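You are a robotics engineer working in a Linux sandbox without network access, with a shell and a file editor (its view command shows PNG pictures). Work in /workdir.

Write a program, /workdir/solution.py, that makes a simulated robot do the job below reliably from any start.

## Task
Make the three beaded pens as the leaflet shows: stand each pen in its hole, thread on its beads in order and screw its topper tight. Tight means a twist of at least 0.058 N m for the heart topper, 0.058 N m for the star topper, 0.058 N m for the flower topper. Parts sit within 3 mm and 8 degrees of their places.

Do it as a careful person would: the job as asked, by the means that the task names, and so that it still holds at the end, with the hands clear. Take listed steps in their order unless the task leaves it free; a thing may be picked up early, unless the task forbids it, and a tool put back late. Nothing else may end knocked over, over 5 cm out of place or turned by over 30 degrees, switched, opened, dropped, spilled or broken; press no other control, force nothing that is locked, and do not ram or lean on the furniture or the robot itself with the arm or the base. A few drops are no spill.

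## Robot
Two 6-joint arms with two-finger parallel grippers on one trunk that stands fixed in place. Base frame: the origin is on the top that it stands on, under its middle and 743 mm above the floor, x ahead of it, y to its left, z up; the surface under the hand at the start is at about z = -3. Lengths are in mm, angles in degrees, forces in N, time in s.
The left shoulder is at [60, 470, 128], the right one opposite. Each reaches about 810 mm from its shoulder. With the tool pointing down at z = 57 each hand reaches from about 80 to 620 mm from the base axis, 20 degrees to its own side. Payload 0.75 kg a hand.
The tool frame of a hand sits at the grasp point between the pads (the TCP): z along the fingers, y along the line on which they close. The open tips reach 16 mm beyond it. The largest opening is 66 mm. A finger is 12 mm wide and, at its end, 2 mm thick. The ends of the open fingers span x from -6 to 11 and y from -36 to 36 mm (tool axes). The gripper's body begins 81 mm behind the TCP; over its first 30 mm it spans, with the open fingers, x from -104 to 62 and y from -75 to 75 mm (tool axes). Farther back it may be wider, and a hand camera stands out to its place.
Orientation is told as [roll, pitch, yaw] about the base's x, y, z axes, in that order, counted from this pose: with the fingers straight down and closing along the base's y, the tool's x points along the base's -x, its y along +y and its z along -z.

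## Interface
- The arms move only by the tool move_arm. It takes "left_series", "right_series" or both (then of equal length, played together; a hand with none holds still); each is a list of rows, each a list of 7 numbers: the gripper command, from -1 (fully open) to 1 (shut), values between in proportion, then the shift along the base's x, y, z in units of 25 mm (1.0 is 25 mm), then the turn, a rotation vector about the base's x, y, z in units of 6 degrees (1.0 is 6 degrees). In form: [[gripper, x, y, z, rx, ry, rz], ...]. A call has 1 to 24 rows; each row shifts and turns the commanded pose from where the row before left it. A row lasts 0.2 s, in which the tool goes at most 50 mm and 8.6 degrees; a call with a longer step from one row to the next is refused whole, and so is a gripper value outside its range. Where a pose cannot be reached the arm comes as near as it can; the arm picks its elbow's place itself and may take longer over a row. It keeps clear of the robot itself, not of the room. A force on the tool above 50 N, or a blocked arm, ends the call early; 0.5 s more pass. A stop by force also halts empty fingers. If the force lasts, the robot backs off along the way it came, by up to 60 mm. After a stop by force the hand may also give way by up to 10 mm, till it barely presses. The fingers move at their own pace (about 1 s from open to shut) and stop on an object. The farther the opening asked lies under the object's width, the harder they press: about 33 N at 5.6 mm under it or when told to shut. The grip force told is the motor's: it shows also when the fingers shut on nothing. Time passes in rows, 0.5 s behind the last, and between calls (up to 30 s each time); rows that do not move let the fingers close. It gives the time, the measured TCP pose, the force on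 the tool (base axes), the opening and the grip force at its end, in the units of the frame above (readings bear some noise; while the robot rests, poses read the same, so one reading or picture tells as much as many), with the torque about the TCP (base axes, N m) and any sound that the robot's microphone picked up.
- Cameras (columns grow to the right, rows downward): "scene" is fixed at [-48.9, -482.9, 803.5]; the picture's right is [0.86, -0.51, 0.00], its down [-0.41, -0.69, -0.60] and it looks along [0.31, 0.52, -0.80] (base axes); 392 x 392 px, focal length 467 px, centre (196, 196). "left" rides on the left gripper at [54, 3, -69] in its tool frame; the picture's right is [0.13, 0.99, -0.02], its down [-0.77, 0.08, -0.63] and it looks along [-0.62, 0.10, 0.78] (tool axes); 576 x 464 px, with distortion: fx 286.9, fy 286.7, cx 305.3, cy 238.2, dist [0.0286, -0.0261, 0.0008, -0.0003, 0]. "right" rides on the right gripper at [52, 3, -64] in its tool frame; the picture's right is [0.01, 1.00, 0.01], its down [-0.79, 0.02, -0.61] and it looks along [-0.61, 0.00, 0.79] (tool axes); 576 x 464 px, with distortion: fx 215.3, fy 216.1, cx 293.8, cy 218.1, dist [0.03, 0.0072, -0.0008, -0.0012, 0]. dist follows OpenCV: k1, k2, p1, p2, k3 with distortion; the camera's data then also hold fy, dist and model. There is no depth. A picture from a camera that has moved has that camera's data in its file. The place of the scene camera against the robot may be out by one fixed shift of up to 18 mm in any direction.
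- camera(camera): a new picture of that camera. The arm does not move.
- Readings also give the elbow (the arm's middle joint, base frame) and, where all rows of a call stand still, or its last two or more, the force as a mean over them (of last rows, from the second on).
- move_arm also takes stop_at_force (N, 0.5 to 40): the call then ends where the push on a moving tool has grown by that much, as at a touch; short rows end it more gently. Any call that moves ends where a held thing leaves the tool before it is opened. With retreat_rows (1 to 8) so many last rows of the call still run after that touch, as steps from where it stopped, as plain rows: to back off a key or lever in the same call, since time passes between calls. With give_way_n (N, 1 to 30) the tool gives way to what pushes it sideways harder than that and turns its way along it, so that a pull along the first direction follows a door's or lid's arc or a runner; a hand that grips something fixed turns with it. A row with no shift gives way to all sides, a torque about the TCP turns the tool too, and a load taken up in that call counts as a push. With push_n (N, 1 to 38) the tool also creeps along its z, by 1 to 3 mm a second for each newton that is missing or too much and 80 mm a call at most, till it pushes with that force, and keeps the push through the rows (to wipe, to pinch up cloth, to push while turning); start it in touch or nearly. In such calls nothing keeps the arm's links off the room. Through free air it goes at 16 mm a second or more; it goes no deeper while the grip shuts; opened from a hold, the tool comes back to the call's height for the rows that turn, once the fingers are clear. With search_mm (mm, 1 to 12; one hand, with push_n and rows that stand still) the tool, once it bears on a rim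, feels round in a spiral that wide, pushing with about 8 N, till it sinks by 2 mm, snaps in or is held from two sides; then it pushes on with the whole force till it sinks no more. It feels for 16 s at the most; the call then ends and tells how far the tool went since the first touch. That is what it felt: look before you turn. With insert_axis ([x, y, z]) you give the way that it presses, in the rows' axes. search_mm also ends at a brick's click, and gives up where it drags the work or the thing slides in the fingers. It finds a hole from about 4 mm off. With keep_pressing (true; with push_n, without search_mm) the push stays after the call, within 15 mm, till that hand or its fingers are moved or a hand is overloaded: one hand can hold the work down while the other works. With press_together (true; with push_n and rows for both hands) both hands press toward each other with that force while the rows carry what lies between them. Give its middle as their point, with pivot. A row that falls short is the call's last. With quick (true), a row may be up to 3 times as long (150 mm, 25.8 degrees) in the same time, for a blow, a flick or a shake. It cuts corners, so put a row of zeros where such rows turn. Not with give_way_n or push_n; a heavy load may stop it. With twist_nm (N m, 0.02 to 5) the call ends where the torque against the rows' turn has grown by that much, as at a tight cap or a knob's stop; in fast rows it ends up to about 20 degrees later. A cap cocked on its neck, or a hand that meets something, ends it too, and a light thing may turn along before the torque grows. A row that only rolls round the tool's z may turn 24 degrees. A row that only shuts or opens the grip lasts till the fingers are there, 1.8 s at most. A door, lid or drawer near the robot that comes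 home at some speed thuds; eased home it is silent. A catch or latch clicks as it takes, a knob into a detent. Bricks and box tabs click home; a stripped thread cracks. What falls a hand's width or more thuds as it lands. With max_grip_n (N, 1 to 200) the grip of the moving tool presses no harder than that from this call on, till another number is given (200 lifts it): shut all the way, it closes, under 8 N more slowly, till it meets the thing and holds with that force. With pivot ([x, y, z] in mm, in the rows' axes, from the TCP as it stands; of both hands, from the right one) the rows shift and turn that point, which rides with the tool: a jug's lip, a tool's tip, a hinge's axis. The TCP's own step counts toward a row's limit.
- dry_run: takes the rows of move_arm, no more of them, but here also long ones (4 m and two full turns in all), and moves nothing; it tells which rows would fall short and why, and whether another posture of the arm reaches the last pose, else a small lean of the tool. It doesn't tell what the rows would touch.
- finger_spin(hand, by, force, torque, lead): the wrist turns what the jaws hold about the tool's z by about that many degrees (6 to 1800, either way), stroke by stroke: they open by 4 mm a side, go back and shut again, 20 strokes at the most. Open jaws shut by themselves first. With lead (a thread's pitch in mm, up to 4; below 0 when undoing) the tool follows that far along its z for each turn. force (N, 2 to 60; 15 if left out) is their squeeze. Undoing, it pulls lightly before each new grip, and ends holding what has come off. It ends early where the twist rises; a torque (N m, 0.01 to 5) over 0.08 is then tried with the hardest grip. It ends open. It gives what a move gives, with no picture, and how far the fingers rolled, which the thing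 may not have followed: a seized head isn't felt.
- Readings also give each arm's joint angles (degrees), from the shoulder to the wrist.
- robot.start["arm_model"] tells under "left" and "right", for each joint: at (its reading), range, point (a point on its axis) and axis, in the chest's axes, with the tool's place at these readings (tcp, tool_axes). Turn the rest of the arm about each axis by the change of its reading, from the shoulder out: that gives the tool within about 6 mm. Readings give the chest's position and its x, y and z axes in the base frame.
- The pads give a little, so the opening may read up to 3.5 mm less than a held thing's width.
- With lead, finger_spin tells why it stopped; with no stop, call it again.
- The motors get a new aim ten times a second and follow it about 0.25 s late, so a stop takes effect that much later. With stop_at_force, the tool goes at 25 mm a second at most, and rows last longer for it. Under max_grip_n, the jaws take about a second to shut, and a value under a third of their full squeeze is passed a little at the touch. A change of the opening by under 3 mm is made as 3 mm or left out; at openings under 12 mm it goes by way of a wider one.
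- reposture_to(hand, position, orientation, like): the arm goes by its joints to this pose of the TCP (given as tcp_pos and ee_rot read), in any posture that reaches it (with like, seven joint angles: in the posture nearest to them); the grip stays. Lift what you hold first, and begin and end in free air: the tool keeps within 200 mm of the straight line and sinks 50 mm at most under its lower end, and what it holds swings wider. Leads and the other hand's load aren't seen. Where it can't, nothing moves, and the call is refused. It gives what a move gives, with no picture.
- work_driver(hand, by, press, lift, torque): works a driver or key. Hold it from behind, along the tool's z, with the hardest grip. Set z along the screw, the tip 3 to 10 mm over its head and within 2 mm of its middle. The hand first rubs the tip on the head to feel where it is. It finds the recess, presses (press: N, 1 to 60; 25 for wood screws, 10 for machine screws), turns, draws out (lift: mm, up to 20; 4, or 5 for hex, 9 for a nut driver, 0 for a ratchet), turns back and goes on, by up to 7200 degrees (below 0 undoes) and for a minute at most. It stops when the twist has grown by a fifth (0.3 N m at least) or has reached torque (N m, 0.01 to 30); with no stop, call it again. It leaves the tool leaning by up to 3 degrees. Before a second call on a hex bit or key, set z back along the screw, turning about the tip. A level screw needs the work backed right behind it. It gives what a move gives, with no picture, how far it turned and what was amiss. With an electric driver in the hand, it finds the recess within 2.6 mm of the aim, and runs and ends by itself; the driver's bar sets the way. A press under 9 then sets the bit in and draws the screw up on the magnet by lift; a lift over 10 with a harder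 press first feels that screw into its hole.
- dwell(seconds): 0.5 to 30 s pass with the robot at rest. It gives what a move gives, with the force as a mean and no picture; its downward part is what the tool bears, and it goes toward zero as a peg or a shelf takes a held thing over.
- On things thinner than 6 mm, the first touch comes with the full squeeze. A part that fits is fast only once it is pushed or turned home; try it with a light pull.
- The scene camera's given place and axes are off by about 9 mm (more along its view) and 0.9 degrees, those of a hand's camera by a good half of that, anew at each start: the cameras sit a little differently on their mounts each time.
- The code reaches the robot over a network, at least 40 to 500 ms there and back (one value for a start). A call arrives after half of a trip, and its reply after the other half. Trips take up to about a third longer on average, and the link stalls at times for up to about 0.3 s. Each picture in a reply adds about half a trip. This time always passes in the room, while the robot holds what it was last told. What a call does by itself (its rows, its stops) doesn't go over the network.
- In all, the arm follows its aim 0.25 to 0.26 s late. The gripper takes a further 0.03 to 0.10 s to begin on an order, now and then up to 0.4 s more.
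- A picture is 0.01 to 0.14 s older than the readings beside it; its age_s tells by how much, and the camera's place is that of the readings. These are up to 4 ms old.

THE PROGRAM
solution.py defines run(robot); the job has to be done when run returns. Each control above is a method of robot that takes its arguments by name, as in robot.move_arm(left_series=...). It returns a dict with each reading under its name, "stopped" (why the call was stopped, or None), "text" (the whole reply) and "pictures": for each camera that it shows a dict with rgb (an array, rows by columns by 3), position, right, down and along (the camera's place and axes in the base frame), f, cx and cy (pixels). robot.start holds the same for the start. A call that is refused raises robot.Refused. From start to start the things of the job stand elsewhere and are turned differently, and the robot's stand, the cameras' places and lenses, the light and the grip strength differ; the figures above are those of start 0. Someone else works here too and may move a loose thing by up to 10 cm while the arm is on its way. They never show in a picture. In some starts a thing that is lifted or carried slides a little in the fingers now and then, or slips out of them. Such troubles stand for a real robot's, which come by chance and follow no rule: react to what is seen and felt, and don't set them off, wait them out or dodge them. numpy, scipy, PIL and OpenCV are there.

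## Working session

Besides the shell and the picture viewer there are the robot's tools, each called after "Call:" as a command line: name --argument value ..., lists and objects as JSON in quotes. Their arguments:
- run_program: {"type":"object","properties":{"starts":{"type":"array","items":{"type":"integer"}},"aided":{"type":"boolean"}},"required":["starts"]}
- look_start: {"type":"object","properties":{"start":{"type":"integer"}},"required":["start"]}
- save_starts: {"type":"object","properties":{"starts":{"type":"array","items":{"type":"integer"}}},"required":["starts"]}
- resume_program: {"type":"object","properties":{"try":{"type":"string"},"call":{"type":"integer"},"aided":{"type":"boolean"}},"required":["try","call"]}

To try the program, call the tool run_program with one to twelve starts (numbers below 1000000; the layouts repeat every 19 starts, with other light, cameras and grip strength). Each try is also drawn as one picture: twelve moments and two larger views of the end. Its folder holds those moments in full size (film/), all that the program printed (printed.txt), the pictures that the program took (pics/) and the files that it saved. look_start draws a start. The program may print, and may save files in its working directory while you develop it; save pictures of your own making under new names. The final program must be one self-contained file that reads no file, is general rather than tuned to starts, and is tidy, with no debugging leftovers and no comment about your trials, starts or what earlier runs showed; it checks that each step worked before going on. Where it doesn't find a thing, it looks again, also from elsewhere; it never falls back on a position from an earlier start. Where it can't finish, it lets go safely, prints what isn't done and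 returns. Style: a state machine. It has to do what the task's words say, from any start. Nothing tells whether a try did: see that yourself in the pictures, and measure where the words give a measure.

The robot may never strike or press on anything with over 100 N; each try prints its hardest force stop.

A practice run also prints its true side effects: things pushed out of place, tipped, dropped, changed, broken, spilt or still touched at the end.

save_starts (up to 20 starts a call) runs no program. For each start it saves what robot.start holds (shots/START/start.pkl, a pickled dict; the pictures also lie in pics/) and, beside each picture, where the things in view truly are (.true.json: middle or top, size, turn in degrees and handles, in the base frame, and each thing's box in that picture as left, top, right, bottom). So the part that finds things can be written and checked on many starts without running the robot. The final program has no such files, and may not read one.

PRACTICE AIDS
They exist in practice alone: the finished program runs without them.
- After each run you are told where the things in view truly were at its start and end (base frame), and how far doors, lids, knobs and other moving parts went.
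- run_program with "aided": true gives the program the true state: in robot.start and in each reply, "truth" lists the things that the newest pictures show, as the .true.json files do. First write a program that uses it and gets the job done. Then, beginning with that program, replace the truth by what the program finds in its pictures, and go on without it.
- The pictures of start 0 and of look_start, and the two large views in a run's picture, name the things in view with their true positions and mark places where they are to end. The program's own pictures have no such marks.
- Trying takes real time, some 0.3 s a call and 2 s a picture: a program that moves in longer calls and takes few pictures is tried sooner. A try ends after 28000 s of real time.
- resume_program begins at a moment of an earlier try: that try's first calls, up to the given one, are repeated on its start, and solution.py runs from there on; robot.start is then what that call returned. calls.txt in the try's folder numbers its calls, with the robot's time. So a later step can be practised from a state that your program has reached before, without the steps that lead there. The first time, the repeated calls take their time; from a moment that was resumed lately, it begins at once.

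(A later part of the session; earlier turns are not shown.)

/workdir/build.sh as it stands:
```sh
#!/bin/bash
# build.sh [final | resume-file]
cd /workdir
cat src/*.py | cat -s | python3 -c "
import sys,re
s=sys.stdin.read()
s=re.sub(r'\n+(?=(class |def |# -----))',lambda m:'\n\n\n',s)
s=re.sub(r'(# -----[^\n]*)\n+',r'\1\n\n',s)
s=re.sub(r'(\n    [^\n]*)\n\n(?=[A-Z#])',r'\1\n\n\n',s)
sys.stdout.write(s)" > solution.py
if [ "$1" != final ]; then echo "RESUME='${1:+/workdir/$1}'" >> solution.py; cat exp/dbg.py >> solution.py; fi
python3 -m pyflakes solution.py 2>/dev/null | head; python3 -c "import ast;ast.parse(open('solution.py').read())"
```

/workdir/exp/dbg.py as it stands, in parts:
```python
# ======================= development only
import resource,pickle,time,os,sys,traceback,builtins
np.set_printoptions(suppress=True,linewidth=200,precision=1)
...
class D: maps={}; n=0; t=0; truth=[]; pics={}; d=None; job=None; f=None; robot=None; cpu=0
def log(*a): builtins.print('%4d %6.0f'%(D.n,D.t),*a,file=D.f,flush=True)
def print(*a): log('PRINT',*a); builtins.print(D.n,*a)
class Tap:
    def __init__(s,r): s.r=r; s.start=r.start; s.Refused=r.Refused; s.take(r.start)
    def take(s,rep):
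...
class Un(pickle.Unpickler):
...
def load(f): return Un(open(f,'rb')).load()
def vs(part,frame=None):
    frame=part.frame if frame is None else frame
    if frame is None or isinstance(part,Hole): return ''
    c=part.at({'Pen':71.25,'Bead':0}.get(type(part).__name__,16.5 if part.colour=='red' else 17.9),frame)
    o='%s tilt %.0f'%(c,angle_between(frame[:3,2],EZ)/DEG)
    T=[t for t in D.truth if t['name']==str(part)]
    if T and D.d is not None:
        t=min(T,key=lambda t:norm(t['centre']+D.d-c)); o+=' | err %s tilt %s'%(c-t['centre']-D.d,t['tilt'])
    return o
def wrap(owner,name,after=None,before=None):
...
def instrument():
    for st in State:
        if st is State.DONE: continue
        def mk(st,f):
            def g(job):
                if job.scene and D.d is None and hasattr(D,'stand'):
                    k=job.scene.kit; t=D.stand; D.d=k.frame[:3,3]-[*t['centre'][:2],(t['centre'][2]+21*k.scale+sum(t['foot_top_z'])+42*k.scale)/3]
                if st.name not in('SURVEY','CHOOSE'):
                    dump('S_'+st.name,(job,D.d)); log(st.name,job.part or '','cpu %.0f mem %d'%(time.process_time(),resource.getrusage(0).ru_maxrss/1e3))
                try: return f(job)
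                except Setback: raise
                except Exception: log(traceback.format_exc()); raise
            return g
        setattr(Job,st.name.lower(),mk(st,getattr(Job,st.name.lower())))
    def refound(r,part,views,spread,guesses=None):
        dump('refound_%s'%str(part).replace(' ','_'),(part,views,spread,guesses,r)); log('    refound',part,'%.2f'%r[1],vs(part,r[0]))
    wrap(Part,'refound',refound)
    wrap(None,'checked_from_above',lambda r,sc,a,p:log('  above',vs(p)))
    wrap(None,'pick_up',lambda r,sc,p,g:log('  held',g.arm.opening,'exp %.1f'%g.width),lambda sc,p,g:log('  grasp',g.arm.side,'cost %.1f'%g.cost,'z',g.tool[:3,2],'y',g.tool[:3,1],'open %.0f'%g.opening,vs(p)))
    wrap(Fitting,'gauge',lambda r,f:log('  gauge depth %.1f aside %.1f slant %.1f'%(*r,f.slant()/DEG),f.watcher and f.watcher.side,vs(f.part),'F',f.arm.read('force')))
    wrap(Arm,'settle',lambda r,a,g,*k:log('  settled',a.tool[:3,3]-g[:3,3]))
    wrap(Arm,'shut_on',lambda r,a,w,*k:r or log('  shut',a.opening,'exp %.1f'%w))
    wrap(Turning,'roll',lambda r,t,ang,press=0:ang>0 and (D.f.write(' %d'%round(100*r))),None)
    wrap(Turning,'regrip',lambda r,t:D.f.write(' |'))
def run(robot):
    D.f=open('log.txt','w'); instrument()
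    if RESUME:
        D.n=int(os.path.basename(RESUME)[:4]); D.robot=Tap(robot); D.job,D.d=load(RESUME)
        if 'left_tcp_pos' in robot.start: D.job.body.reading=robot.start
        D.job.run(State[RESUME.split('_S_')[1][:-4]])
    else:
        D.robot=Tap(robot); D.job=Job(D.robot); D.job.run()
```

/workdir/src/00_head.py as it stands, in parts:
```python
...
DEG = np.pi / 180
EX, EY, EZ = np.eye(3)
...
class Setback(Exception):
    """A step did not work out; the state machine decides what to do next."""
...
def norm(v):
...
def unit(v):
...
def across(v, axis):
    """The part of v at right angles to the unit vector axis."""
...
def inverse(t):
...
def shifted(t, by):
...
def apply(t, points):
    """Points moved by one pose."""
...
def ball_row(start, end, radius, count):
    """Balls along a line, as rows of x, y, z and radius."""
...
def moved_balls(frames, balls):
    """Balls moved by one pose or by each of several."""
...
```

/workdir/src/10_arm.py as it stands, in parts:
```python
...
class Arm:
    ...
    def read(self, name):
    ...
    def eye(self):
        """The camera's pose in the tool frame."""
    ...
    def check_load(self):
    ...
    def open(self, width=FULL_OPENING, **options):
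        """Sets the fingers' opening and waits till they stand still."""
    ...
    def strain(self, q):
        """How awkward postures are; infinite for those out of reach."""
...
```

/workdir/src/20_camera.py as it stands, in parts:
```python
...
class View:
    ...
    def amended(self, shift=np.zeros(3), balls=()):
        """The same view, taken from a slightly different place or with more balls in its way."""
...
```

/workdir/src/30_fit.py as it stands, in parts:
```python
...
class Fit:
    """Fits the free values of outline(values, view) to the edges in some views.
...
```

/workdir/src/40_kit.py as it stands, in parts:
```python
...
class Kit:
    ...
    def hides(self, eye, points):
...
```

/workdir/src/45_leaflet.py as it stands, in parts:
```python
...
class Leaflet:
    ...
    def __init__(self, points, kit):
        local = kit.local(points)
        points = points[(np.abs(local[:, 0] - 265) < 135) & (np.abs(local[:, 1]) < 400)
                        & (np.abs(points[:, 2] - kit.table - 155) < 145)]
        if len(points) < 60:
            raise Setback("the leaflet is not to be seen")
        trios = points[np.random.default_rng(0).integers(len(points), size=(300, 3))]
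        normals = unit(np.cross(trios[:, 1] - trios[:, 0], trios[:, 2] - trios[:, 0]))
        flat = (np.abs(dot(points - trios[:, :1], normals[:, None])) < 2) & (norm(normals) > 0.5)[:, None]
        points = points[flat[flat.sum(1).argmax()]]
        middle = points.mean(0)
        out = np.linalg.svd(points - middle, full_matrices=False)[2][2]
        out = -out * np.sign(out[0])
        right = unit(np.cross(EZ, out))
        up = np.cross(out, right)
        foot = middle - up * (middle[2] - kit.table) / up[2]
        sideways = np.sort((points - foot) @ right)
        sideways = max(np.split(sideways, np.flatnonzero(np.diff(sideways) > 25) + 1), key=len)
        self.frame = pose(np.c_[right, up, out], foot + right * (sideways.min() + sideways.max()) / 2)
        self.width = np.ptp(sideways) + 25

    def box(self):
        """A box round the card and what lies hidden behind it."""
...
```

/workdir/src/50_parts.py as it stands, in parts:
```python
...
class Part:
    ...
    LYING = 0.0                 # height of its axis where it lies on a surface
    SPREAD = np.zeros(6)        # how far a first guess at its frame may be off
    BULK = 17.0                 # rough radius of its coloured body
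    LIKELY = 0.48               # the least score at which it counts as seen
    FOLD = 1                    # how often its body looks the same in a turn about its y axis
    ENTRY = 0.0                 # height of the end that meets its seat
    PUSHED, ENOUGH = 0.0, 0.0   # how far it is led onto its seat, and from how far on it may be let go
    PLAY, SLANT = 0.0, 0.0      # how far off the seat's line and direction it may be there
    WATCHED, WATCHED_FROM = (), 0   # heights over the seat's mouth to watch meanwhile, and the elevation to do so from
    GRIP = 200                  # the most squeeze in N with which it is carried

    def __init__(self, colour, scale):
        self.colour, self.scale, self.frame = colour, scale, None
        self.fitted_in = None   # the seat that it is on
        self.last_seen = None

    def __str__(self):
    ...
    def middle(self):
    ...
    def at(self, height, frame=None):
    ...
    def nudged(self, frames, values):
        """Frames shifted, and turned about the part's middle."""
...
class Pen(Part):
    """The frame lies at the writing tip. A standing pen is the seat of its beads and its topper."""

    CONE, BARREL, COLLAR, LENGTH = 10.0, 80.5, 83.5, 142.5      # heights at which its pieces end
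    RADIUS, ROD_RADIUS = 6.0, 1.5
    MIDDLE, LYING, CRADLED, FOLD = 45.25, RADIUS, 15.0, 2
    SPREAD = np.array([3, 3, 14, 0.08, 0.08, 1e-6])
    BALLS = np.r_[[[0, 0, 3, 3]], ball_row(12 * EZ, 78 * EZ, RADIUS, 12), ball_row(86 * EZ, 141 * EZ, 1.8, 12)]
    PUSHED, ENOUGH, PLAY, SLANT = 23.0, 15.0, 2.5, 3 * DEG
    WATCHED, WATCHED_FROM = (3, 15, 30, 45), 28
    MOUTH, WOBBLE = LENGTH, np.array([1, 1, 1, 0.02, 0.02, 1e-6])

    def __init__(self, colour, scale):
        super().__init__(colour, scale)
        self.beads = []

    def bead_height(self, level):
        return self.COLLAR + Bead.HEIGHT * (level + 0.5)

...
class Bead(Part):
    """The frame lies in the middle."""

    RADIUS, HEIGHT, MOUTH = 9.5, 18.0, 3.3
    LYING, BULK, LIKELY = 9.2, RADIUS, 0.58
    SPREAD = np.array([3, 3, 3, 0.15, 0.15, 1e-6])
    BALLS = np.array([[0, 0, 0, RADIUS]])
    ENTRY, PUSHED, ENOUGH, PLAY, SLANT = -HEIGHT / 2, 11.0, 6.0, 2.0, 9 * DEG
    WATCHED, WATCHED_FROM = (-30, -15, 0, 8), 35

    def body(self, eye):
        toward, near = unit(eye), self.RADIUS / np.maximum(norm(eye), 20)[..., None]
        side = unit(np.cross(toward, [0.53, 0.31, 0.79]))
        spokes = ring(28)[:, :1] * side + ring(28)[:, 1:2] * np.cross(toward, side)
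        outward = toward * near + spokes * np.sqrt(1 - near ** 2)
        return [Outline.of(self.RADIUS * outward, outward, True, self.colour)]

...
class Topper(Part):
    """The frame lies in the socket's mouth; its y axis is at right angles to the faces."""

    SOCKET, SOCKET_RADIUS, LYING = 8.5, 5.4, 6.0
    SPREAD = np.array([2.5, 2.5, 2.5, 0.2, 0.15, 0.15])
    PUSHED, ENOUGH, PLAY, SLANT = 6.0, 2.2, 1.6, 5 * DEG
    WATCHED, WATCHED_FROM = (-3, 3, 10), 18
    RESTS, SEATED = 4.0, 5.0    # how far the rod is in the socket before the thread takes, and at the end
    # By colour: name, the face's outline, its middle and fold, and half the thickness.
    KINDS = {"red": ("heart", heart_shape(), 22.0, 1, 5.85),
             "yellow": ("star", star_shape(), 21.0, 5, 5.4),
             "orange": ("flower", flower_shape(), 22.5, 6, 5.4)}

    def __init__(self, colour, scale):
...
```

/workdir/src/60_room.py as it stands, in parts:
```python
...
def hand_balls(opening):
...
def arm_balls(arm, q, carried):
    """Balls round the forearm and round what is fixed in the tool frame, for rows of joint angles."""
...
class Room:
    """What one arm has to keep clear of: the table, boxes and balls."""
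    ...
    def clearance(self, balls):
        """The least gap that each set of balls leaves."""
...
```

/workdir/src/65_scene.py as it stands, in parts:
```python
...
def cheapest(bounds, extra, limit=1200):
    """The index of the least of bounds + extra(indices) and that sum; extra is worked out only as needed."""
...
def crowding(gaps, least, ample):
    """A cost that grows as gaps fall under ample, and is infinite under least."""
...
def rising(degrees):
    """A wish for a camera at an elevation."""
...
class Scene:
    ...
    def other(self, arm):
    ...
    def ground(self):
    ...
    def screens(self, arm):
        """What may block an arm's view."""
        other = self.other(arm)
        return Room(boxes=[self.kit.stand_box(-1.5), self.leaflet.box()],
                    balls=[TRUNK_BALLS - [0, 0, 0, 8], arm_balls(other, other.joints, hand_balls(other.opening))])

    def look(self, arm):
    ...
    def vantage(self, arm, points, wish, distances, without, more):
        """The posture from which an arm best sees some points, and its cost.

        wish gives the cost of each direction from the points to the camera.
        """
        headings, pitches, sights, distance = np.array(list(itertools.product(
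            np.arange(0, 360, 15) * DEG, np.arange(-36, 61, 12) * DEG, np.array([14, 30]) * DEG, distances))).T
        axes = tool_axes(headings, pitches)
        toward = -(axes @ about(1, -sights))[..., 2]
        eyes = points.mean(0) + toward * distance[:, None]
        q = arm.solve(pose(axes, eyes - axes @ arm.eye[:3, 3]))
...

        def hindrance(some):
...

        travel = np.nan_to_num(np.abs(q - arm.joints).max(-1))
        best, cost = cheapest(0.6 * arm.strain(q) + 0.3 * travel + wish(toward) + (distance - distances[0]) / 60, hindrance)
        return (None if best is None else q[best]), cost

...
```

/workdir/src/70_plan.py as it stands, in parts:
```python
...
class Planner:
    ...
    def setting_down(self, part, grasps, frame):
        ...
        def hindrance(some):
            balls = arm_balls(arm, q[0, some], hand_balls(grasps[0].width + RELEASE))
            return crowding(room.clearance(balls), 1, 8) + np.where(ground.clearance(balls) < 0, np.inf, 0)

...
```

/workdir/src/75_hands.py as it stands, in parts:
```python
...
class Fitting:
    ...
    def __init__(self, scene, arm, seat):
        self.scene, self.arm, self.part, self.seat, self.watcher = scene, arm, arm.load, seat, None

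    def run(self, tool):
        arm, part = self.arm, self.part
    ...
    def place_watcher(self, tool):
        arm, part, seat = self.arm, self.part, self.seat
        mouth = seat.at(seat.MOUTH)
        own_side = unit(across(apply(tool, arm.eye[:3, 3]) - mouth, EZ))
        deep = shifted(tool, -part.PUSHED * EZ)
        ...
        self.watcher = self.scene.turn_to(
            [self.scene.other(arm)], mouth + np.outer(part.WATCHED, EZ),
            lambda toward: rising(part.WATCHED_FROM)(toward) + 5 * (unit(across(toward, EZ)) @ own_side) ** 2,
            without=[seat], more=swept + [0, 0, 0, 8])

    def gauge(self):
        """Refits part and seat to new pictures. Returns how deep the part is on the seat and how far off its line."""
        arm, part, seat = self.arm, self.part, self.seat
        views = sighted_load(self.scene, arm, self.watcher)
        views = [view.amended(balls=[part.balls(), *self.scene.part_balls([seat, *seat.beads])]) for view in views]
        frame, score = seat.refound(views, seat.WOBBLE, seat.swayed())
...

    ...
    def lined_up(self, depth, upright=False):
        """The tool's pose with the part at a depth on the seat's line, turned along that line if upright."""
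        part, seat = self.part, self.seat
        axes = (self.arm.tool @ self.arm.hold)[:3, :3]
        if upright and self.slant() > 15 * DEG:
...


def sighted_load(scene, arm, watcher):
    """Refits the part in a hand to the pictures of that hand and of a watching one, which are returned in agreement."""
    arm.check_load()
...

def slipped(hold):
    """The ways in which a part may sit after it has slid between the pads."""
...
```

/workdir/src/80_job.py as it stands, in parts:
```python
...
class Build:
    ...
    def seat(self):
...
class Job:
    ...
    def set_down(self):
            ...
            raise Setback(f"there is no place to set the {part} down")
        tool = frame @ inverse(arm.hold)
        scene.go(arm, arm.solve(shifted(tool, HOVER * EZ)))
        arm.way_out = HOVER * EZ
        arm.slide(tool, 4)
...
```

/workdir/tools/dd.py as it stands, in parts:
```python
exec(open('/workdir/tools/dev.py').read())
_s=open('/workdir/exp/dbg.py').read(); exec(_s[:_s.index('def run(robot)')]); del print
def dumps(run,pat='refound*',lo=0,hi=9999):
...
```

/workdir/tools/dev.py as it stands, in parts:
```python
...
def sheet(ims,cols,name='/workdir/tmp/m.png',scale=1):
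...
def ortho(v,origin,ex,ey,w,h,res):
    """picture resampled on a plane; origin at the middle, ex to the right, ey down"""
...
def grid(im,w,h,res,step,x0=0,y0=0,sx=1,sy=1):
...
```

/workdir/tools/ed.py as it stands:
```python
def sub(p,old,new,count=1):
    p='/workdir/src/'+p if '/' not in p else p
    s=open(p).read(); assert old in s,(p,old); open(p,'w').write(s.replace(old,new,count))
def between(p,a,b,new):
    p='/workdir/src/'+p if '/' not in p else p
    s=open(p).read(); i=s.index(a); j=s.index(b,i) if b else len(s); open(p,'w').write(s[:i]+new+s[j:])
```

View /workdir/tmp/m.png

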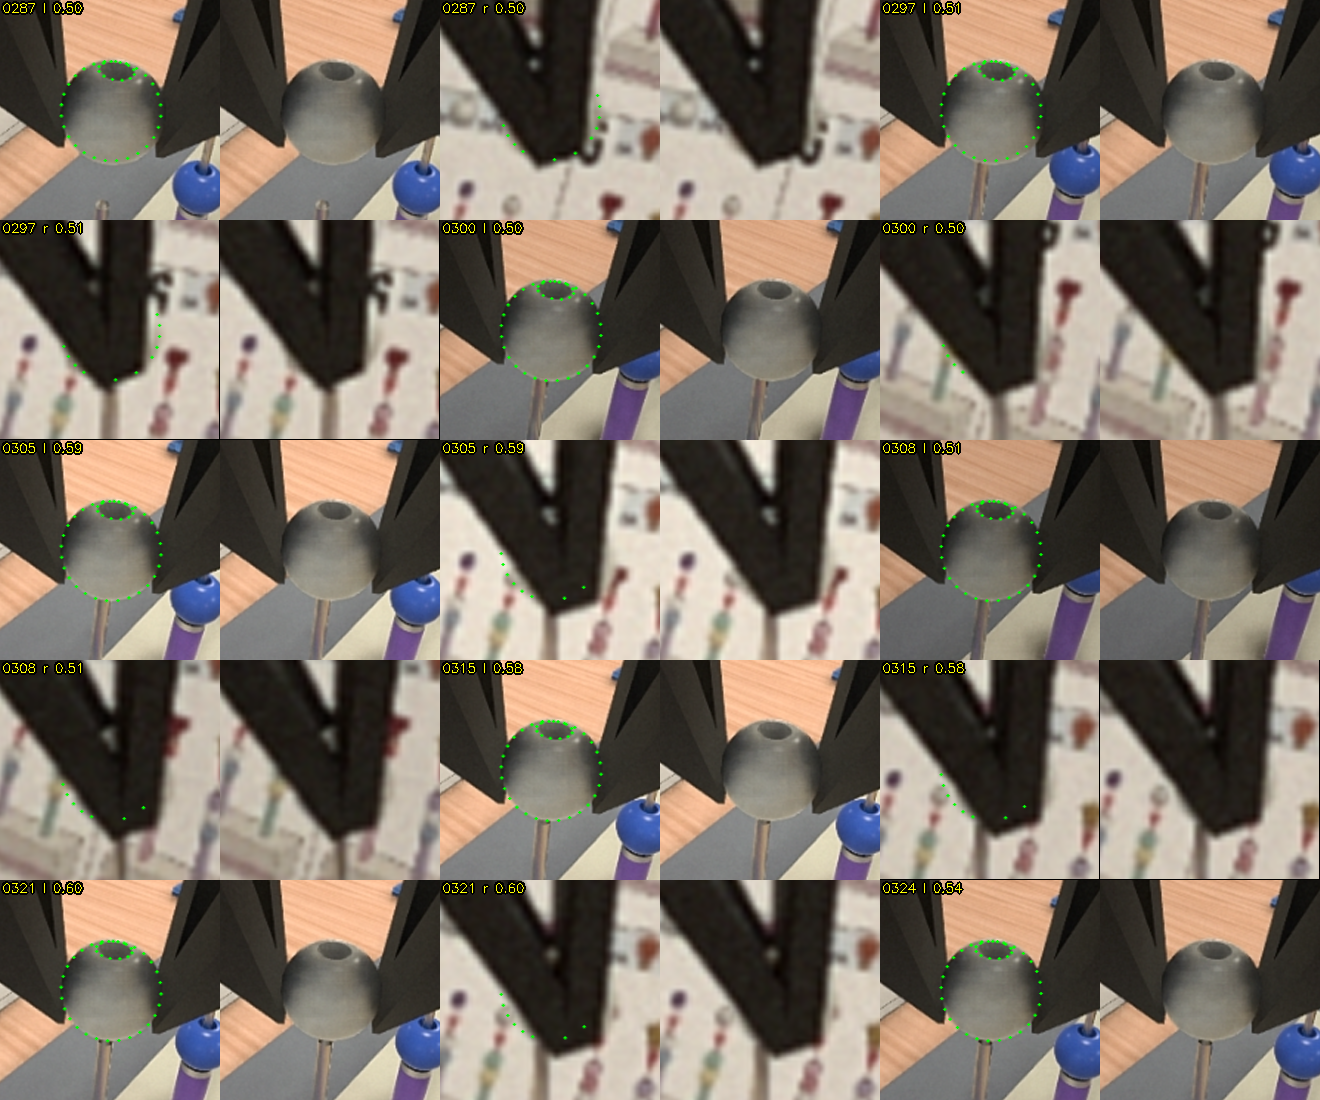

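```bash
cd /workdir && cat > tmp/a.py <<'E'
exec(open('/workdir/tools/dd.py').read())
ims=[]
for n,zt in ((192,93.0),(150,93),(287,93),(181,132),(135,132),(268,93)):
    f=dumps('021_start0','refound_*pen',n,n)[0]
    part,views,spread,guesses,(frame,score)=load(f)
    frame=shifted(frame,EZ*(zt-part.at(71.25,frame)[2]))
    for v in views[:2]:
        side=unit(np.cross(frame[:3,2],v.place-frame[:3,3])); near=np.cross(side,frame[:3,2])
        for off in (6,):
            im=ortho(v,part.at(50,frame)+near*off*part.scale,side*part.scale,-frame[:3,2]*part.scale,18,120,0.16)
            ims.append(grid(im,18,120,0.16,10,0,50,1,-1))
sheet(ims,12)
E
python3 tmp/a.py
```

```text
(no output)
```

View /workdir/tmp/m.png

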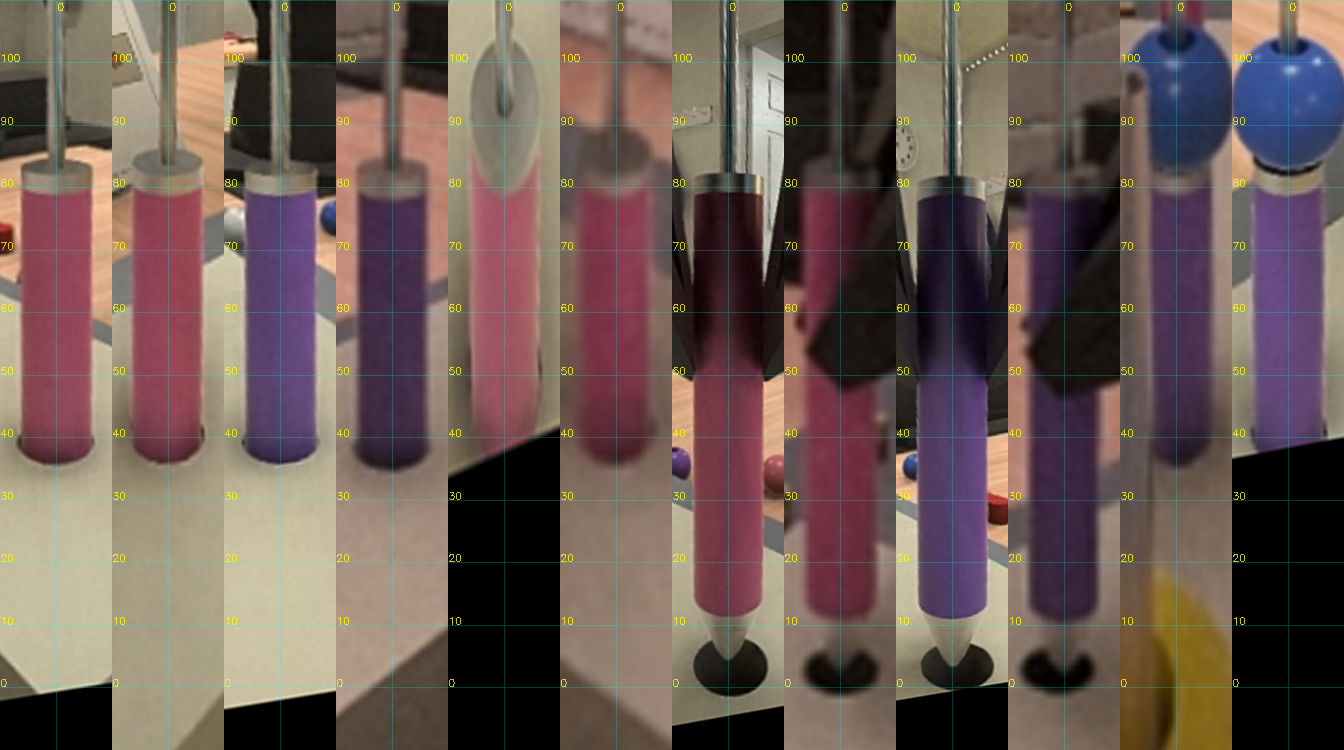

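```bash
cd /workdir && python3 - <<'E'
exec(open('/workdir/tools/ed.py').read())
p='50_parts.py'
sub(p,'10.0, 80.5, 83.5, 142.5','11.0, 79.0, 82.0, 142.3')
sub(p,'45.25, RADIUS','45.0, RADIUS')
sub(p,'ball_row(12 * EZ, 78 * EZ, RADIUS, 12), ball_row(86 * EZ','ball_row(13 * EZ, 77 * EZ, RADIUS, 12), ball_row(85 * EZ')
sub(p,'23.0, 15.0, 2.5, 3 * DEG','23.0, 15.0, 4.0, 3 * DEG')
sub(p,'11.0, 6.0, 2.0, 9 * DEG','12.0, 7.0, 3.8, 9 * DEG')
sub(p,'6.0, 2.2, 1.6, 5 * DEG','6.0, 2.2, 2.2, 5 * DEG')
sub(p,'np.array([1, 1, 1, 0.02, 0.02, 1e-6])','np.array([1, 1, 0.1, 0.02, 0.02, 1e-6])')
sub(p,'(-30, -15, 0, 8), 35','(-30, -12, -1, 3, 9), 38')
sub(p,"heights over the seat's mouth to watch meanwhile","heights over that end to watch meanwhile")
p='65_scene.py'
sub(p,'arm_balls(other, other.joints, hand_balls(other.opening))])','arm_balls(other, other.joints, hand_balls(other.opening) + [0, 0, 0, 2])])')
sub(p,'''        best, cost = cheapest(0.6 * arm.strain(q) + 0.3 * travel + wish(toward) + (distance - distances[0]) / 60, hindrance)
''','''        against_leaflet = Room(boxes=[self.leaflet.box()]).hides(middle, middle - toward * (
            (middle[2] - self.kit.table) / np.maximum(toward[:, 2:], 0.1)))
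        best, cost = cheapest(0.6 * arm.strain(q) + 0.3 * travel + wish(toward) + (distance - distances[0]) / 60
                              + 0.8 * against_leaflet, hindrance)
''')
sub(p,'''        eyes = points.mean(0) + toward''','''        middle = points.mean(0)
        eyes = middle + toward''')
sub(p,'(distance - distances[0]) / 60','np.abs(distance - distances[0]) / 60')
p='75_hands.py'
sub(p,'''mouth + np.outer(part.WATCHED, EZ),
            lambda toward: rising(part.WATCHED_FROM)(toward) + 5 * (unit(across(toward, EZ)) @ own_side) ** 2,
''','''entry + np.outer(part.WATCHED, EZ),
            lambda toward: rising(part.WATCHED_FROM)(toward) + 8 * (unit(across(toward, EZ)) @ own_side) ** 4,
''')
sub(p,'''        mouth = seat.at(seat.MOUTH)
        own_side = unit(across(apply(tool, arm.eye[:3, 3]) - mouth, EZ))''','''        entry = part.at(part.ENTRY, arm.tool @ arm.hold)
        own_side = unit(across(apply(arm.tool, arm.eye[:3, 3]) - entry, EZ))''')
sub(p,'''        views = sighted_load(self.scene, arm, self.watcher)
''','''        views = self.sight_part()
''')
sub(p,'''        arm, part, seat = self.arm, self.part, self.seat
        views = self.sight''','''        part, seat = self.part, self.seat
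        views = self.sight''')
sub(p,'''scene, arm, arm.load, seat, None
''','''scene, arm, arm.load, seat, None
        self.first_hold = arm.hold
''')
between(p,'def sighted_load','def slipped','')
sub(p,'''    def gauge(self):''','''    def sight_part(self):
        """Refits the part to new pictures from both hands, which are returned in agreement with each other."""
        arm, part = self.arm, self.part
        arm.check_load()
        views = [self.scene.look(each) for each in (arm, self.watcher) if each]
        part.frame = arm.tool @ self.first_hold
        frame, score = part.refound(views, part.SPREAD / 4, arm.tool @ slipped(self.first_hold))
        if score < 0.3:
            raise Setback(f"the {part} is not to be seen in the fingers")
        if norm(part.at(part.ENTRY, frame) - part.at(part.ENTRY)) > 1.5:
            part.frame, self.first_hold = frame, inverse(arm.tool) @ frame

        def outline(values, view):
            return part.outline(part.nudged(part.frame, values), view).shifted(values[6:] * (view.arm is not arm))

        values = Fit(views, outline, [*part.SPREAD / 5, 0.4, 0.4, 0.4], (4, 2.5, 1.5)).values
        part.frame = part.nudged(part.frame, values)
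        arm.hold = inverse(arm.tool) @ part.frame
        self.values = values
        return [view.amended(-values[6:] * (view.arm is not arm)) for view in views]

    def gauge(self):''')
p='70_plan.py'
sub(p,'np.where(ground.clearance(balls) < 0, np.inf, 0)','3 * crowding(ground.clearance(balls), -14, 0)')
sub('80_job.py','''        tool = frame @ inverse(arm.hold)
''','''        tool = frame @ inverse(arm.hold)
        tool = shifted(tool, EZ * max(0.5 - scene.ground().clearance(moved_balls(tool, hand_balls(arm.opening))), 0))
''')
p='/workdir/exp/dbg.py'
sub(p,"vs(f.part),'F',f.arm.read('force'))","vs(f.part),'d',f.values[:3],'w',f.values[6:])")
sub(p,"    wrap(Arm,'settle'","    wrap(Arm,'follow',lambda r,a,path:(D.jf.write(json.dumps([D.n,a.side,len(path),a.way_out is not None]+[np.round(np.degrees(x),3).tolist() for x in(path[0],path[-1],a.trim,a.heading*DEG,a.joints)])+'\\n'),D.jf.flush()))\n    wrap(Arm,'settle'")
sub(p,"D.f=open('log.txt','w');","D.f=open('log.txt','w'); D.jf=open('joints.txt','w');")
sub(p,"import resource,","import json,resource,")
sub(p,"{'Pen':71.25,'Bead':0}.get","{'Pen':71.15,'Bead':0}.get")
sub(p,"def print(*a): log('PRINT',*a); builtins.print(D.n,*a)","def print(*a):\n    log('PRINT',*a)\n    if 'done' in a[0]: builtins.print(a[0][:150])")
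E
./build.sh; free -m
```

```text
               total        used        free      shared  buff/cache   available
Mem:            3984         339        3526          13         342        3644
Swap:              0           0           0
```

Call:
run_program --starts '[0,1,2,3,4,5]' --aided true

```text
start 0: the program ran to its end; ended at 3192 s after 1594 calls; force stops 0; side effects: none; picture: runs/022_start0/film.png
truly, at the start (base frame, mm): pink pen middle [311.0, 182.0, 25.0], turned -92.0 degrees; white bead middle [230.0, -261.0, 20.0], turned -2.0 degrees; red bead middle [354.0, -315.0, 20.0], turned 25.0 degrees; pink bead middle [169.0, -64.0, 7.0], turned -93.0 degrees; purple pen middle [309.0, 126.0, 25.0], turned -92.0 degrees; blue bead middle [153.0, -289.0, 7.0], turned -149.0 degrees; white bead middle [441.0, 24.0, 20.0], turned 5.0 degrees; purple bead middle [198.0, -118.0, 7.0], turned 102.0 degrees; teal pen middle [313.0, 238.0, 25.0], turned -92.0 degrees; yellow bead middle [401.0, -120.0, 20.0], turned 160.0 degrees; teal bead middle [275.0, -204.0, 20.0], turned -23.0 degrees; white bead middle [272.0, -64.0, 20.0], turned -142.0 degrees; heart topper middle [165.0, -197.0, 4.0], turned 141.0 degrees; star topper middle [161.0, 51.0, 4.0], turned -112.0 degrees; flower topper middle [144.0, -48.0, 4.0], turned 99.0 degrees; pen stand middle [331.0, -37.0, 32.0], turned -92.0 degrees
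truly, at the end (base frame, mm): pink pen middle [342.0, 22.0, 92.0], turned -172.0 degrees; white bead middle [335.0, -122.0, 151.0], turned 5.0 degrees; red bead middle [342.0, 24.0, 132.0], turned -95.0 degrees; pink bead middle [343.0, 25.0, 151.0], turned 171.0 degrees; purple pen middle [342.0, -51.0, 92.0], turned -125.0 degrees; blue bead middle [343.0, -51.0, 113.0], turned -159.0 degrees; white bead middle [343.0, 23.0, 113.0], turned 58.0 degrees; purple bead middle [345.0, -50.0, 151.0], turned 21.0 degrees; teal pen middle [338.0, -123.0, 92.0], turned 168.0 degrees; yellow bead middle [337.0, -122.0, 113.0], turned -162.0 degrees; teal bead middle [336.0, -122.0, 132.0], turned -115.0 degrees; white bead middle [344.0, -51.0, 132.0], turned 163.0 degrees; heart topper middle [343.0, 25.0, 178.0], turned 90.0 degrees; star topper middle [346.0, -50.0, 183.0], turned 68.0 degrees; flower topper middle [334.0, -122.0, 183.0], turned -129.0 degrees; teal t-shirt middle [429.0, 469.0, 33.0], its own corners (two of the hem, then the upper outer ends) [[349.0, 477.0, -1.0], [425.0, 492.0, -1.0], [442.0, 371.0, -2.0], [371.0, 545.0, 0.0]], the middle of its top edge [519.0, 413.0, -1.0], 17% lying open
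not done: tighten the star topper, turn the star topper to the front, tighten the flower topper, turn the flower topper to the front

start 1: the program ran to its end; ended at 2549 s after 1273 calls; force stops 0; side effects: the hand isn't clear of bead pink; picture: runs/022_start1/film.png
truly, at the start (base frame, mm): pink pen middle [292.0, 137.0, 22.0], turned -92.0 degrees; white bead middle [253.0, -327.0, 17.0], turned -100.0 degrees; red bead middle [420.0, -312.0, 6.0], turned 89.0 degrees; pink bead middle [132.0, -160.0, 6.0], turned -117.0 degrees; purple pen middle [290.0, 86.0, 22.0], turned -92.0 degrees; blue bead middle [295.0, -380.0, 6.0], turned -69.0 degrees; white bead middle [433.0, -205.0, 6.0], turned 82.0 degrees; purple bead middle [207.0, -184.0, 17.0], turned 53.0 degrees; teal pen middle [294.0, 187.0, 22.0], turned -92.0 degrees; yellow bead middle [376.0, -55.0, 17.0], turned 96.0 degrees; teal bead middle [245.0, -172.0, 17.0], turned 33.0 degrees; white bead middle [251.0, -72.0, 17.0], turned -158.0 degrees; heart topper middle [133.0, -96.0, 3.0], turned -171.0 degrees; star topper middle [79.0, 32.0, 3.0], turned -166.0 degrees; flower topper middle [184.0, -302.0, 3.0], turned -27.0 degrees; pen stand middle [311.0, -60.0, 29.0], turned -92.0 degrees
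truly, at the end (base frame, mm): pink pen middle [312.0, 0.0, 82.0], turned -59.0 degrees; white bead middle [311.0, -126.0, 135.0], turned 121.0 degrees; red bead middle [313.0, 0.0, 118.0], turned 150.0 degrees; pink bead middle [313.0, -1.0, 135.0], turned 78.0 degrees; purple pen middle [311.0, -64.0, 82.0], turned 124.0 degrees; blue bead middle [312.0, -65.0, 101.0], turned -34.0 degrees; white bead middle [313.0, -65.0, 118.0], turned 99.0 degrees; purple bead middle [313.0, -65.0, 135.0], turned 38.0 degrees; teal pen middle [310.0, -127.0, 82.0], turned 94.0 degrees; yellow bead middle [310.0, -127.0, 101.0], turned 58.0 degrees; teal bead middle [310.0, -126.0, 118.0], turned -90.0 degrees; white bead middle [312.0, 0.0, 101.0], turned 102.0 degrees; heart topper middle [314.0, -2.0, 159.0], turned 88.0 degrees; star topper middle [314.0, -65.0, 161.0], turned 89.0 degrees; flower topper middle [311.0, -125.0, 161.0], turned 90.0 degrees; pen stand middle [310.0, -64.0, 29.0], turned -91.0 degrees
not done: turn the heart topper to the front, turn the star topper to the front, turn the flower topper to the front

start 2: the program ran to its end; ended at 2466 s after 1252 calls; force stops 0; side effects: none; picture: runs/022_start2/film.png
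truly, at the start (base frame, mm): pink pen middle [215.0, 159.0, 24.0], turned -94.0 degrees; white bead middle [89.0, -43.0, 7.0], turned -124.0 degrees; red bead middle [250.0, -345.0, 7.0], turned -74.0 degrees; pink bead middle [193.0, -278.0, 19.0], turned 175.0 degrees; teal pen middle [219.0, 210.0, 24.0], turned -94.0 degrees; blue bead middle [143.0, -197.0, 19.0], turned 143.0 degrees; white bead middle [331.0, -17.0, 19.0], turned -135.0 degrees; teal bead middle [113.0, -298.0, 19.0], turned -43.0 degrees; purple pen middle [212.0, 108.0, 24.0], turned -94.0 degrees; yellow bead middle [346.0, -205.0, 7.0], turned -38.0 degrees; purple bead middle [163.0, -116.0, 19.0], turned -99.0 degrees; white bead middle [105.0, -120.0, 7.0], turned 2.0 degrees; heart topper middle [120.0, -252.0, 16.0], turned -1.0 degrees; star topper middle [105.0, 117.0, 4.0], turned 82.0 degrees; flower topper middle [55.0, -160.0, 4.0], turned -53.0 degrees; teal t-shirt middle [341.0, 462.0, 34.0], its own corners (two of the hem, then the upper outer ends) [[261.0, 472.0, 0.0], [338.0, 485.0, 0.0], [351.0, 363.0, 0.0], [285.0, 539.0, 1.0]], the middle of its top edge [429.0, 403.0, 0.0], 17% lying open
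truly, at the end (base frame, mm): pink pen middle [232.0, 21.0, 85.0], turned 113.0 degrees; white bead middle [227.0, -45.0, 121.0], turned -85.0 degrees; red bead middle [230.0, 20.0, 121.0], turned -61.0 degrees; pink bead middle [230.0, 20.0, 139.0], turned 110.0 degrees; teal pen middle [229.0, -46.0, 85.0], turned 64.0 degrees; blue bead middle [228.0, -45.0, 104.0], turned 122.0 degrees; white bead middle [231.0, 21.0, 104.0], turned -93.0 degrees; teal bead middle [227.0, -45.0, 139.0], turned -106.0 degrees; purple pen middle [225.0, -112.0, 85.0], turned -81.0 degrees; yellow bead middle [224.0, -112.0, 104.0], turned 173.0 degrees; purple bead middle [224.0, -113.0, 121.0], turned -168.0 degrees; white bead middle [223.0, -113.0, 139.0], turned -116.0 degrees; heart topper middle [230.0, 21.0, 164.0], turned -93.0 degrees; star topper middle [226.0, -46.0, 165.0], turned -92.0 degrees; flower topper middle [222.0, -113.0, 165.0], turned -92.0 degrees; teal t-shirt middle [341.0, 462.0, 34.0], its own corners (two of the hem, then the upper outer ends) [[261.0, 472.0, 0.0], [338.0, 485.0, 0.0], [351.0, 363.0, 0.0], [285.0, 539.0, 1.0]], the middle of its top edge [429.0, 403.0, 0.0], 17% lying open
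not done: turn the star topper to the front, turn the flower topper to the front

start 3: the program ran to its end; ended at 2331 s after 1022 calls; force stops 0; side effects: none; picture: runs/022_start3/film.png
truly, at the start (base frame, mm): pink pen middle [269.0, 217.0, 22.0], turned -86.0 degrees; white bead middle [259.0, -255.0, 17.0], turned -111.0 degrees; red bead middle [441.0, -259.0, 17.0], turned -27.0 degrees; pink bead middle [301.0, -287.0, 17.0], turned -136.0 degrees; purple pen middle [273.0, 162.0, 22.0], turned -86.0 degrees; blue bead middle [177.0, -173.0, 4.0], turned 34.0 degrees; white bead middle [419.0, -172.0, 17.0], turned -22.0 degrees; purple bead middle [228.0, -31.0, 17.0], turned -77.0 degrees; teal pen middle [265.0, 272.0, 22.0], turned -86.0 degrees; yellow bead middle [442.0, -24.0, 4.0], turned 53.0 degrees; teal bead middle [186.0, -246.0, 4.0], turned -80.0 degrees; white bead middle [233.0, -108.0, 17.0], turned -60.0 degrees; heart topper middle [102.0, -80.0, 1.0], turned -143.0 degrees; star topper middle [226.0, 111.0, 14.0], turned -158.0 degrees; flower topper middle [187.0, -37.0, 1.0], turned 175.0 degrees; pen stand middle [313.0, 6.0, 29.0], turned -86.0 degrees
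truly, at the end (base frame, mm): pink pen middle [311.0, 81.0, 88.0], turned 104.0 degrees; white bead middle [259.0, -254.0, 17.0], turned -112.0 degrees; red bead middle [442.0, -259.0, 17.0], turned -26.0 degrees; pink bead middle [301.0, -287.0, 17.0], turned -136.0 degrees; purple pen middle [316.0, 11.0, 88.0], turned -136.0 degrees; blue bead middle [316.0, 10.0, 108.0], turned -13.0 degrees; white bead middle [316.0, 10.0, 127.0], turned -129.0 degrees; purple bead middle [316.0, 10.0, 146.0], turned -179.0 degrees; teal pen middle [321.0, -60.0, 88.0], turned -130.0 degrees; yellow bead middle [320.0, -60.0, 108.0], turned -73.0 degrees; teal bead middle [321.0, -61.0, 127.0], turned -98.0 degrees; white bead middle [311.0, 80.0, 108.0], turned -67.0 degrees; heart topper middle [102.0, -80.0, 1.0], turned -143.0 degrees; star topper middle [316.0, 9.0, 174.0], turned -86.0 degrees; flower topper middle [187.0, -37.0, 1.0], turned 175.0 degrees; teal t-shirt middle [354.0, 520.0, 30.0], its own corners (two of the hem, then the upper outer ends) [[274.0, 519.0, -3.0], [348.0, 543.0, -4.0], [378.0, 423.0, -4.0], [289.0, 589.0, -2.0]], the middle of its top edge [450.0, 474.0, -3.0], 17% lying open
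not done: fit the red bead, fit the pink bead, fit the heart topper, tighten the heart topper, turn the heart topper to the front, fit the white bead,

start 4: the program ran to its end; ended at 2850 s after 1320 calls; force stops 0; side effects: none; picture: runs/022_start4/film.png
truly, at the start (base frame, mm): pink pen middle [242.0, 280.0, 24.0], turned -88.0 degrees; white bead middle [146.0, 64.0, 8.0], turned 160.0 degrees; red bead middle [303.0, -201.0, 8.0], turned -138.0 degrees; pink bead middle [295.0, -243.0, 8.0], turned 175.0 degrees; teal pen middle [240.0, 330.0, 24.0], turned -88.0 degrees; blue bead middle [231.0, -161.0, 19.0], turned -96.0 degrees; white bead middle [326.0, -36.0, 19.0], turned 91.0 degrees; teal bead middle [142.0, -48.0, 8.0], turned 129.0 degrees; purple pen middle [243.0, 230.0, 24.0], turned -88.0 degrees; yellow bead middle [398.0, -16.0, 8.0], turned -23.0 degrees; purple bead middle [187.0, -97.0, 19.0], turned -37.0 degrees; white bead middle [258.0, -115.0, 19.0], turned -2.0 degrees; heart topper middle [101.0, 16.0, 5.0], turned -35.0 degrees; star topper middle [83.0, 234.0, 5.0], turned -21.0 degrees; flower topper middle [197.0, 91.0, 27.0], turned -82.0 degrees; pen stand middle [274.0, 86.0, 30.0], turned -88.0 degrees
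truly, at the end (base frame, mm): pink pen middle [270.0, 153.0, 83.0], turned 88.0 degrees; white bead middle [270.0, 154.0, 102.0], turned -109.0 degrees; red bead middle [271.0, 154.0, 119.0], turned -153.0 degrees; pink bead middle [271.0, 154.0, 137.0], turned 125.0 degrees; teal pen middle [269.0, 87.0, 83.0], turned 103.0 degrees; blue bead middle [268.0, 87.0, 102.0], turned -99.0 degrees; white bead middle [267.0, 86.0, 119.0], turned 118.0 degrees; teal bead middle [267.0, 86.0, 136.0], turned 52.0 degrees; purple pen middle [272.0, 25.0, 83.0], turned 7.0 degrees; yellow bead middle [272.0, 26.0, 102.0], turned -85.0 degrees; purple bead middle [272.0, 26.0, 119.0], turned -12.0 degrees; white bead middle [272.0, 27.0, 136.0], turned -120.0 degrees; heart topper middle [272.0, 155.0, 163.0], turned 150.0 degrees; star topper middle [84.0, 233.0, 5.0], turned -23.0 degrees; flower topper middle [273.0, 27.0, 162.0], turned 91.0 degrees; blue towel middle [371.0, -398.0, 24.0], its own corners [[286.0, -349.0, 2.0], [357.0, -491.0, 2.0], [309.0, -486.0, 37.0], [474.0, -267.0, 2.0]], 25% lying open
not done: tighten the heart topper, turn the heart topper to the front, fit the star topper, tighten the star topper, turn the star topper to the fron

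start 5: the program ran to its end; ended at 3087 s after 1384 calls; force stops 0; side effects: none; picture: runs/022_start5/film.png
truly, at the start (base frame, mm): pink pen middle [303.0, 277.0, 18.0], turned -85.0 degrees; white bead middle [374.0, -265.0, 1.0], turned 175.0 degrees; red bead middle [470.0, -162.0, 13.0], turned 64.0 degrees; pink bead middle [164.0, -3.0, 1.0], turned 1.0 degrees; purple pen middle [308.0, 223.0, 18.0], turned -85.0 degrees; blue bead middle [203.0, -45.0, 1.0], turned 75.0 degrees; white bead middle [408.0, -55.0, 13.0], turned 1.0 degrees; purple bead middle [293.0, -208.0, 13.0], turned -2.0 degrees; teal pen middle [298.0, 332.0, 18.0], turned -85.0 degrees; yellow bead middle [424.0, 15.0, 13.0], turned -148.0 degrees; teal bead middle [246.0, -165.0, 1.0], turned 10.0 degrees; white bead middle [299.0, -114.0, 13.0], turned 141.0 degrees; heart topper middle [284.0, 70.0, 10.0], turned 26.0 degrees; star topper middle [233.0, 155.0, 10.0], turned -161.0 degrees; flower topper middle [148.0, -33.0, -2.0], turned 28.0 degrees; pen stand middle [350.0, 69.0, 25.0], turned -85.0 degrees
truly, at the end (base frame, mm): pink pen middle [344.0, 148.0, 83.0], turned 130.0 degrees; white bead middle [356.0, 10.0, 141.0], turned -21.0 degrees; red bead middle [344.0, 149.0, 122.0], turned -83.0 degrees; pink bead middle [344.0, 149.0, 140.0], turned 72.0 degrees; purple pen middle [351.0, 78.0, 83.0], turned 3.0 degrees; blue bead middle [351.0, 79.0, 104.0], turned -9.0 degrees; white bead middle [344.0, 148.0, 104.0], turned 48.0 degrees; purple bead middle [352.0, 80.0, 140.0], turned -55.0 degrees; teal pen middle [358.0, 8.0, 83.0], turned -84.0 degrees; yellow bead middle [357.0, 9.0, 104.0], turned -97.0 degrees; teal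 bead middle [357.0, 9.0, 122.0], turned -135.0 degrees; white bead middle [352.0, 79.0, 122.0], turned 48.0 degrees; heart topper middle [344.0, 149.0, 167.0], turned 95.0 degrees; star topper middle [352.0, 81.0, 168.0], turned 97.0 degrees; flower topper middle [356.0, 11.0, 171.0], turned -145.0 degrees; blue towel middle [472.0, -409.0, 16.0], its own corners [[384.0, -365.0, -6.0], [463.0, -503.0, -6.0], [415.0, -501.0, 29.0], [568.0, -273.0, -6.0]], 25% lying open
not done: tighten the flower topper, turn the flower topper to the front
```

```bash
cd /workdir; cat > tools/pr.sh <<'E'
#!/bin/bash
# compact list of setbacks of a run
for d in /workdir/runs/$1_start*; do echo "== $(basename $d) $(grep -o 'cpu.*' $d/log.txt | tail -1)"; grep -a -E "PRINT|reply|Traceback" $d/log.txt | sed -E 's/^.* ([0-9]+) +[0-9]+ +(PRINT|reply)/\1/; s/^ *([0-9]+) +[0-9]+ +(PRINT|reply)/\1/; s/ the / /g' | cut -c1-${2:-110} | awk '{n=$1;$1="";if(!($0 in c)){o[++k]=$0;f[$0]=n};c[$0]++}END{for(i=1;i<=k;i++)print f[o[i]] o[i] (c[o[i]]>1?" x" c[o[i]]:"")}'; done
E
chmod +x tools/pr.sh; tools/pr.sh 022
```

```text
== 022_start0 cpu 135 mem 320
229 fit: yellow bead has turned in fingers x2
563 take: fingers do not get down to purple bead
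609 fit: purple bead does not go onto its seat
672 fit: pink bead has turned in fingers x2
733 take: fingers do not get down to flower topper x3
800 fit: flower topper does not go onto its seat
857 tighten: flower topper is no longer where it was x2
874 tighten: fingers do not get down round flower topper x8
1097 tighten: fingers do not get down round star topper x13
1267 tighten: star topper is no longer where it was
1359 take: fingers do not get down to heart topper x3
1462 tighten: fingers do not get down round heart topper
171578 heart topper is tight at 0.10 N m
1594 not done: tighten star topper, turn star topper to front, tighten flower topper, turn flower topper to fr
== 022_start1 cpu 131 mem 331
372 fit: white bead does not go onto its seat x2
452 fit: white bead has turned in fingers x3
510 locate: teal bead is no longer where it was
960 flower topper is tight at 0.10 N m
141121 star topper is tight at 0.11 N m
221267 heart topper is tight at 0.12 N m
1273 face: left arm finds no free way x42
1273 finish: left arm finds no free way
1273 not done: turn heart topper to front, turn star topper to front, turn flower topper to front
== 022_start2 cpu 124 mem 324
220 fit: yellow bead has turned in fingers x2
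782 flower topper is tight at 0.10 N m
855 tighten: fingers do not get down round star topper x5
221031 star topper is tight at 0.11 N m
161181 heart topper is tight at 0.11 N m
1190 face: right arm finds no free way x28
1252 not done: turn star topper to front, turn flower topper to front
== 022_start3 cpu 77 mem 322
212 fit: yellow bead has turned in fingers x2
276 fit: yellow bead does not go onto its seat
519 take: fingers do not get down to red bead x12
576 take: red bead is no longer where it was x2
671 take: fingers do not get down to white bead x14
912 tighten: star topper is no longer where it was
211006 star topper is tight at 0.13 N m
1022 not done: fit red bead, fit pink bead, fit heart topper, tighten heart topper, turn heart topper to front
== 022_start4 cpu 114 mem 276
220 fit: yellow bead has turned in fingers x2
310 take: fingers do not get down to white bead
366 locate: purple bead is no longer where it was
571 fit: white bead has turned in fingers x2
643 take: teal bead is no longer where it was
648 locate: teal bead is no longer where it was
663 take: fingers do not get down to teal bead
727 fit: pink bead has turned in fingers
748 take: fingers do not get down to pink bead x5
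973 flower topper is tight at 0.11 N m
992 take: fingers do not get down to star topper x14
1151 take: fingers do not get down to heart topper x7
1192 take: left arm finds no free way
1308 tighten: right arm finds no free way x6
1320 not done: tighten heart topper, turn heart topper to front, fit star topper, tighten star topper, turn st
== 022_start5 cpu 112 mem 323
241 fit: blue bead has turned in fingers x2
341 fit: white bead has turned in fingers
428 fit: teal bead has turned in fingers
565 fit: red bead has turned in fingers
846 tighten: left arm cannot reach there x14
181194 star topper is tight at 0.14 N m
221364 heart topper is tight at 0.12 N m
1384 not done: tighten flower topper, turn flower topper to front
```

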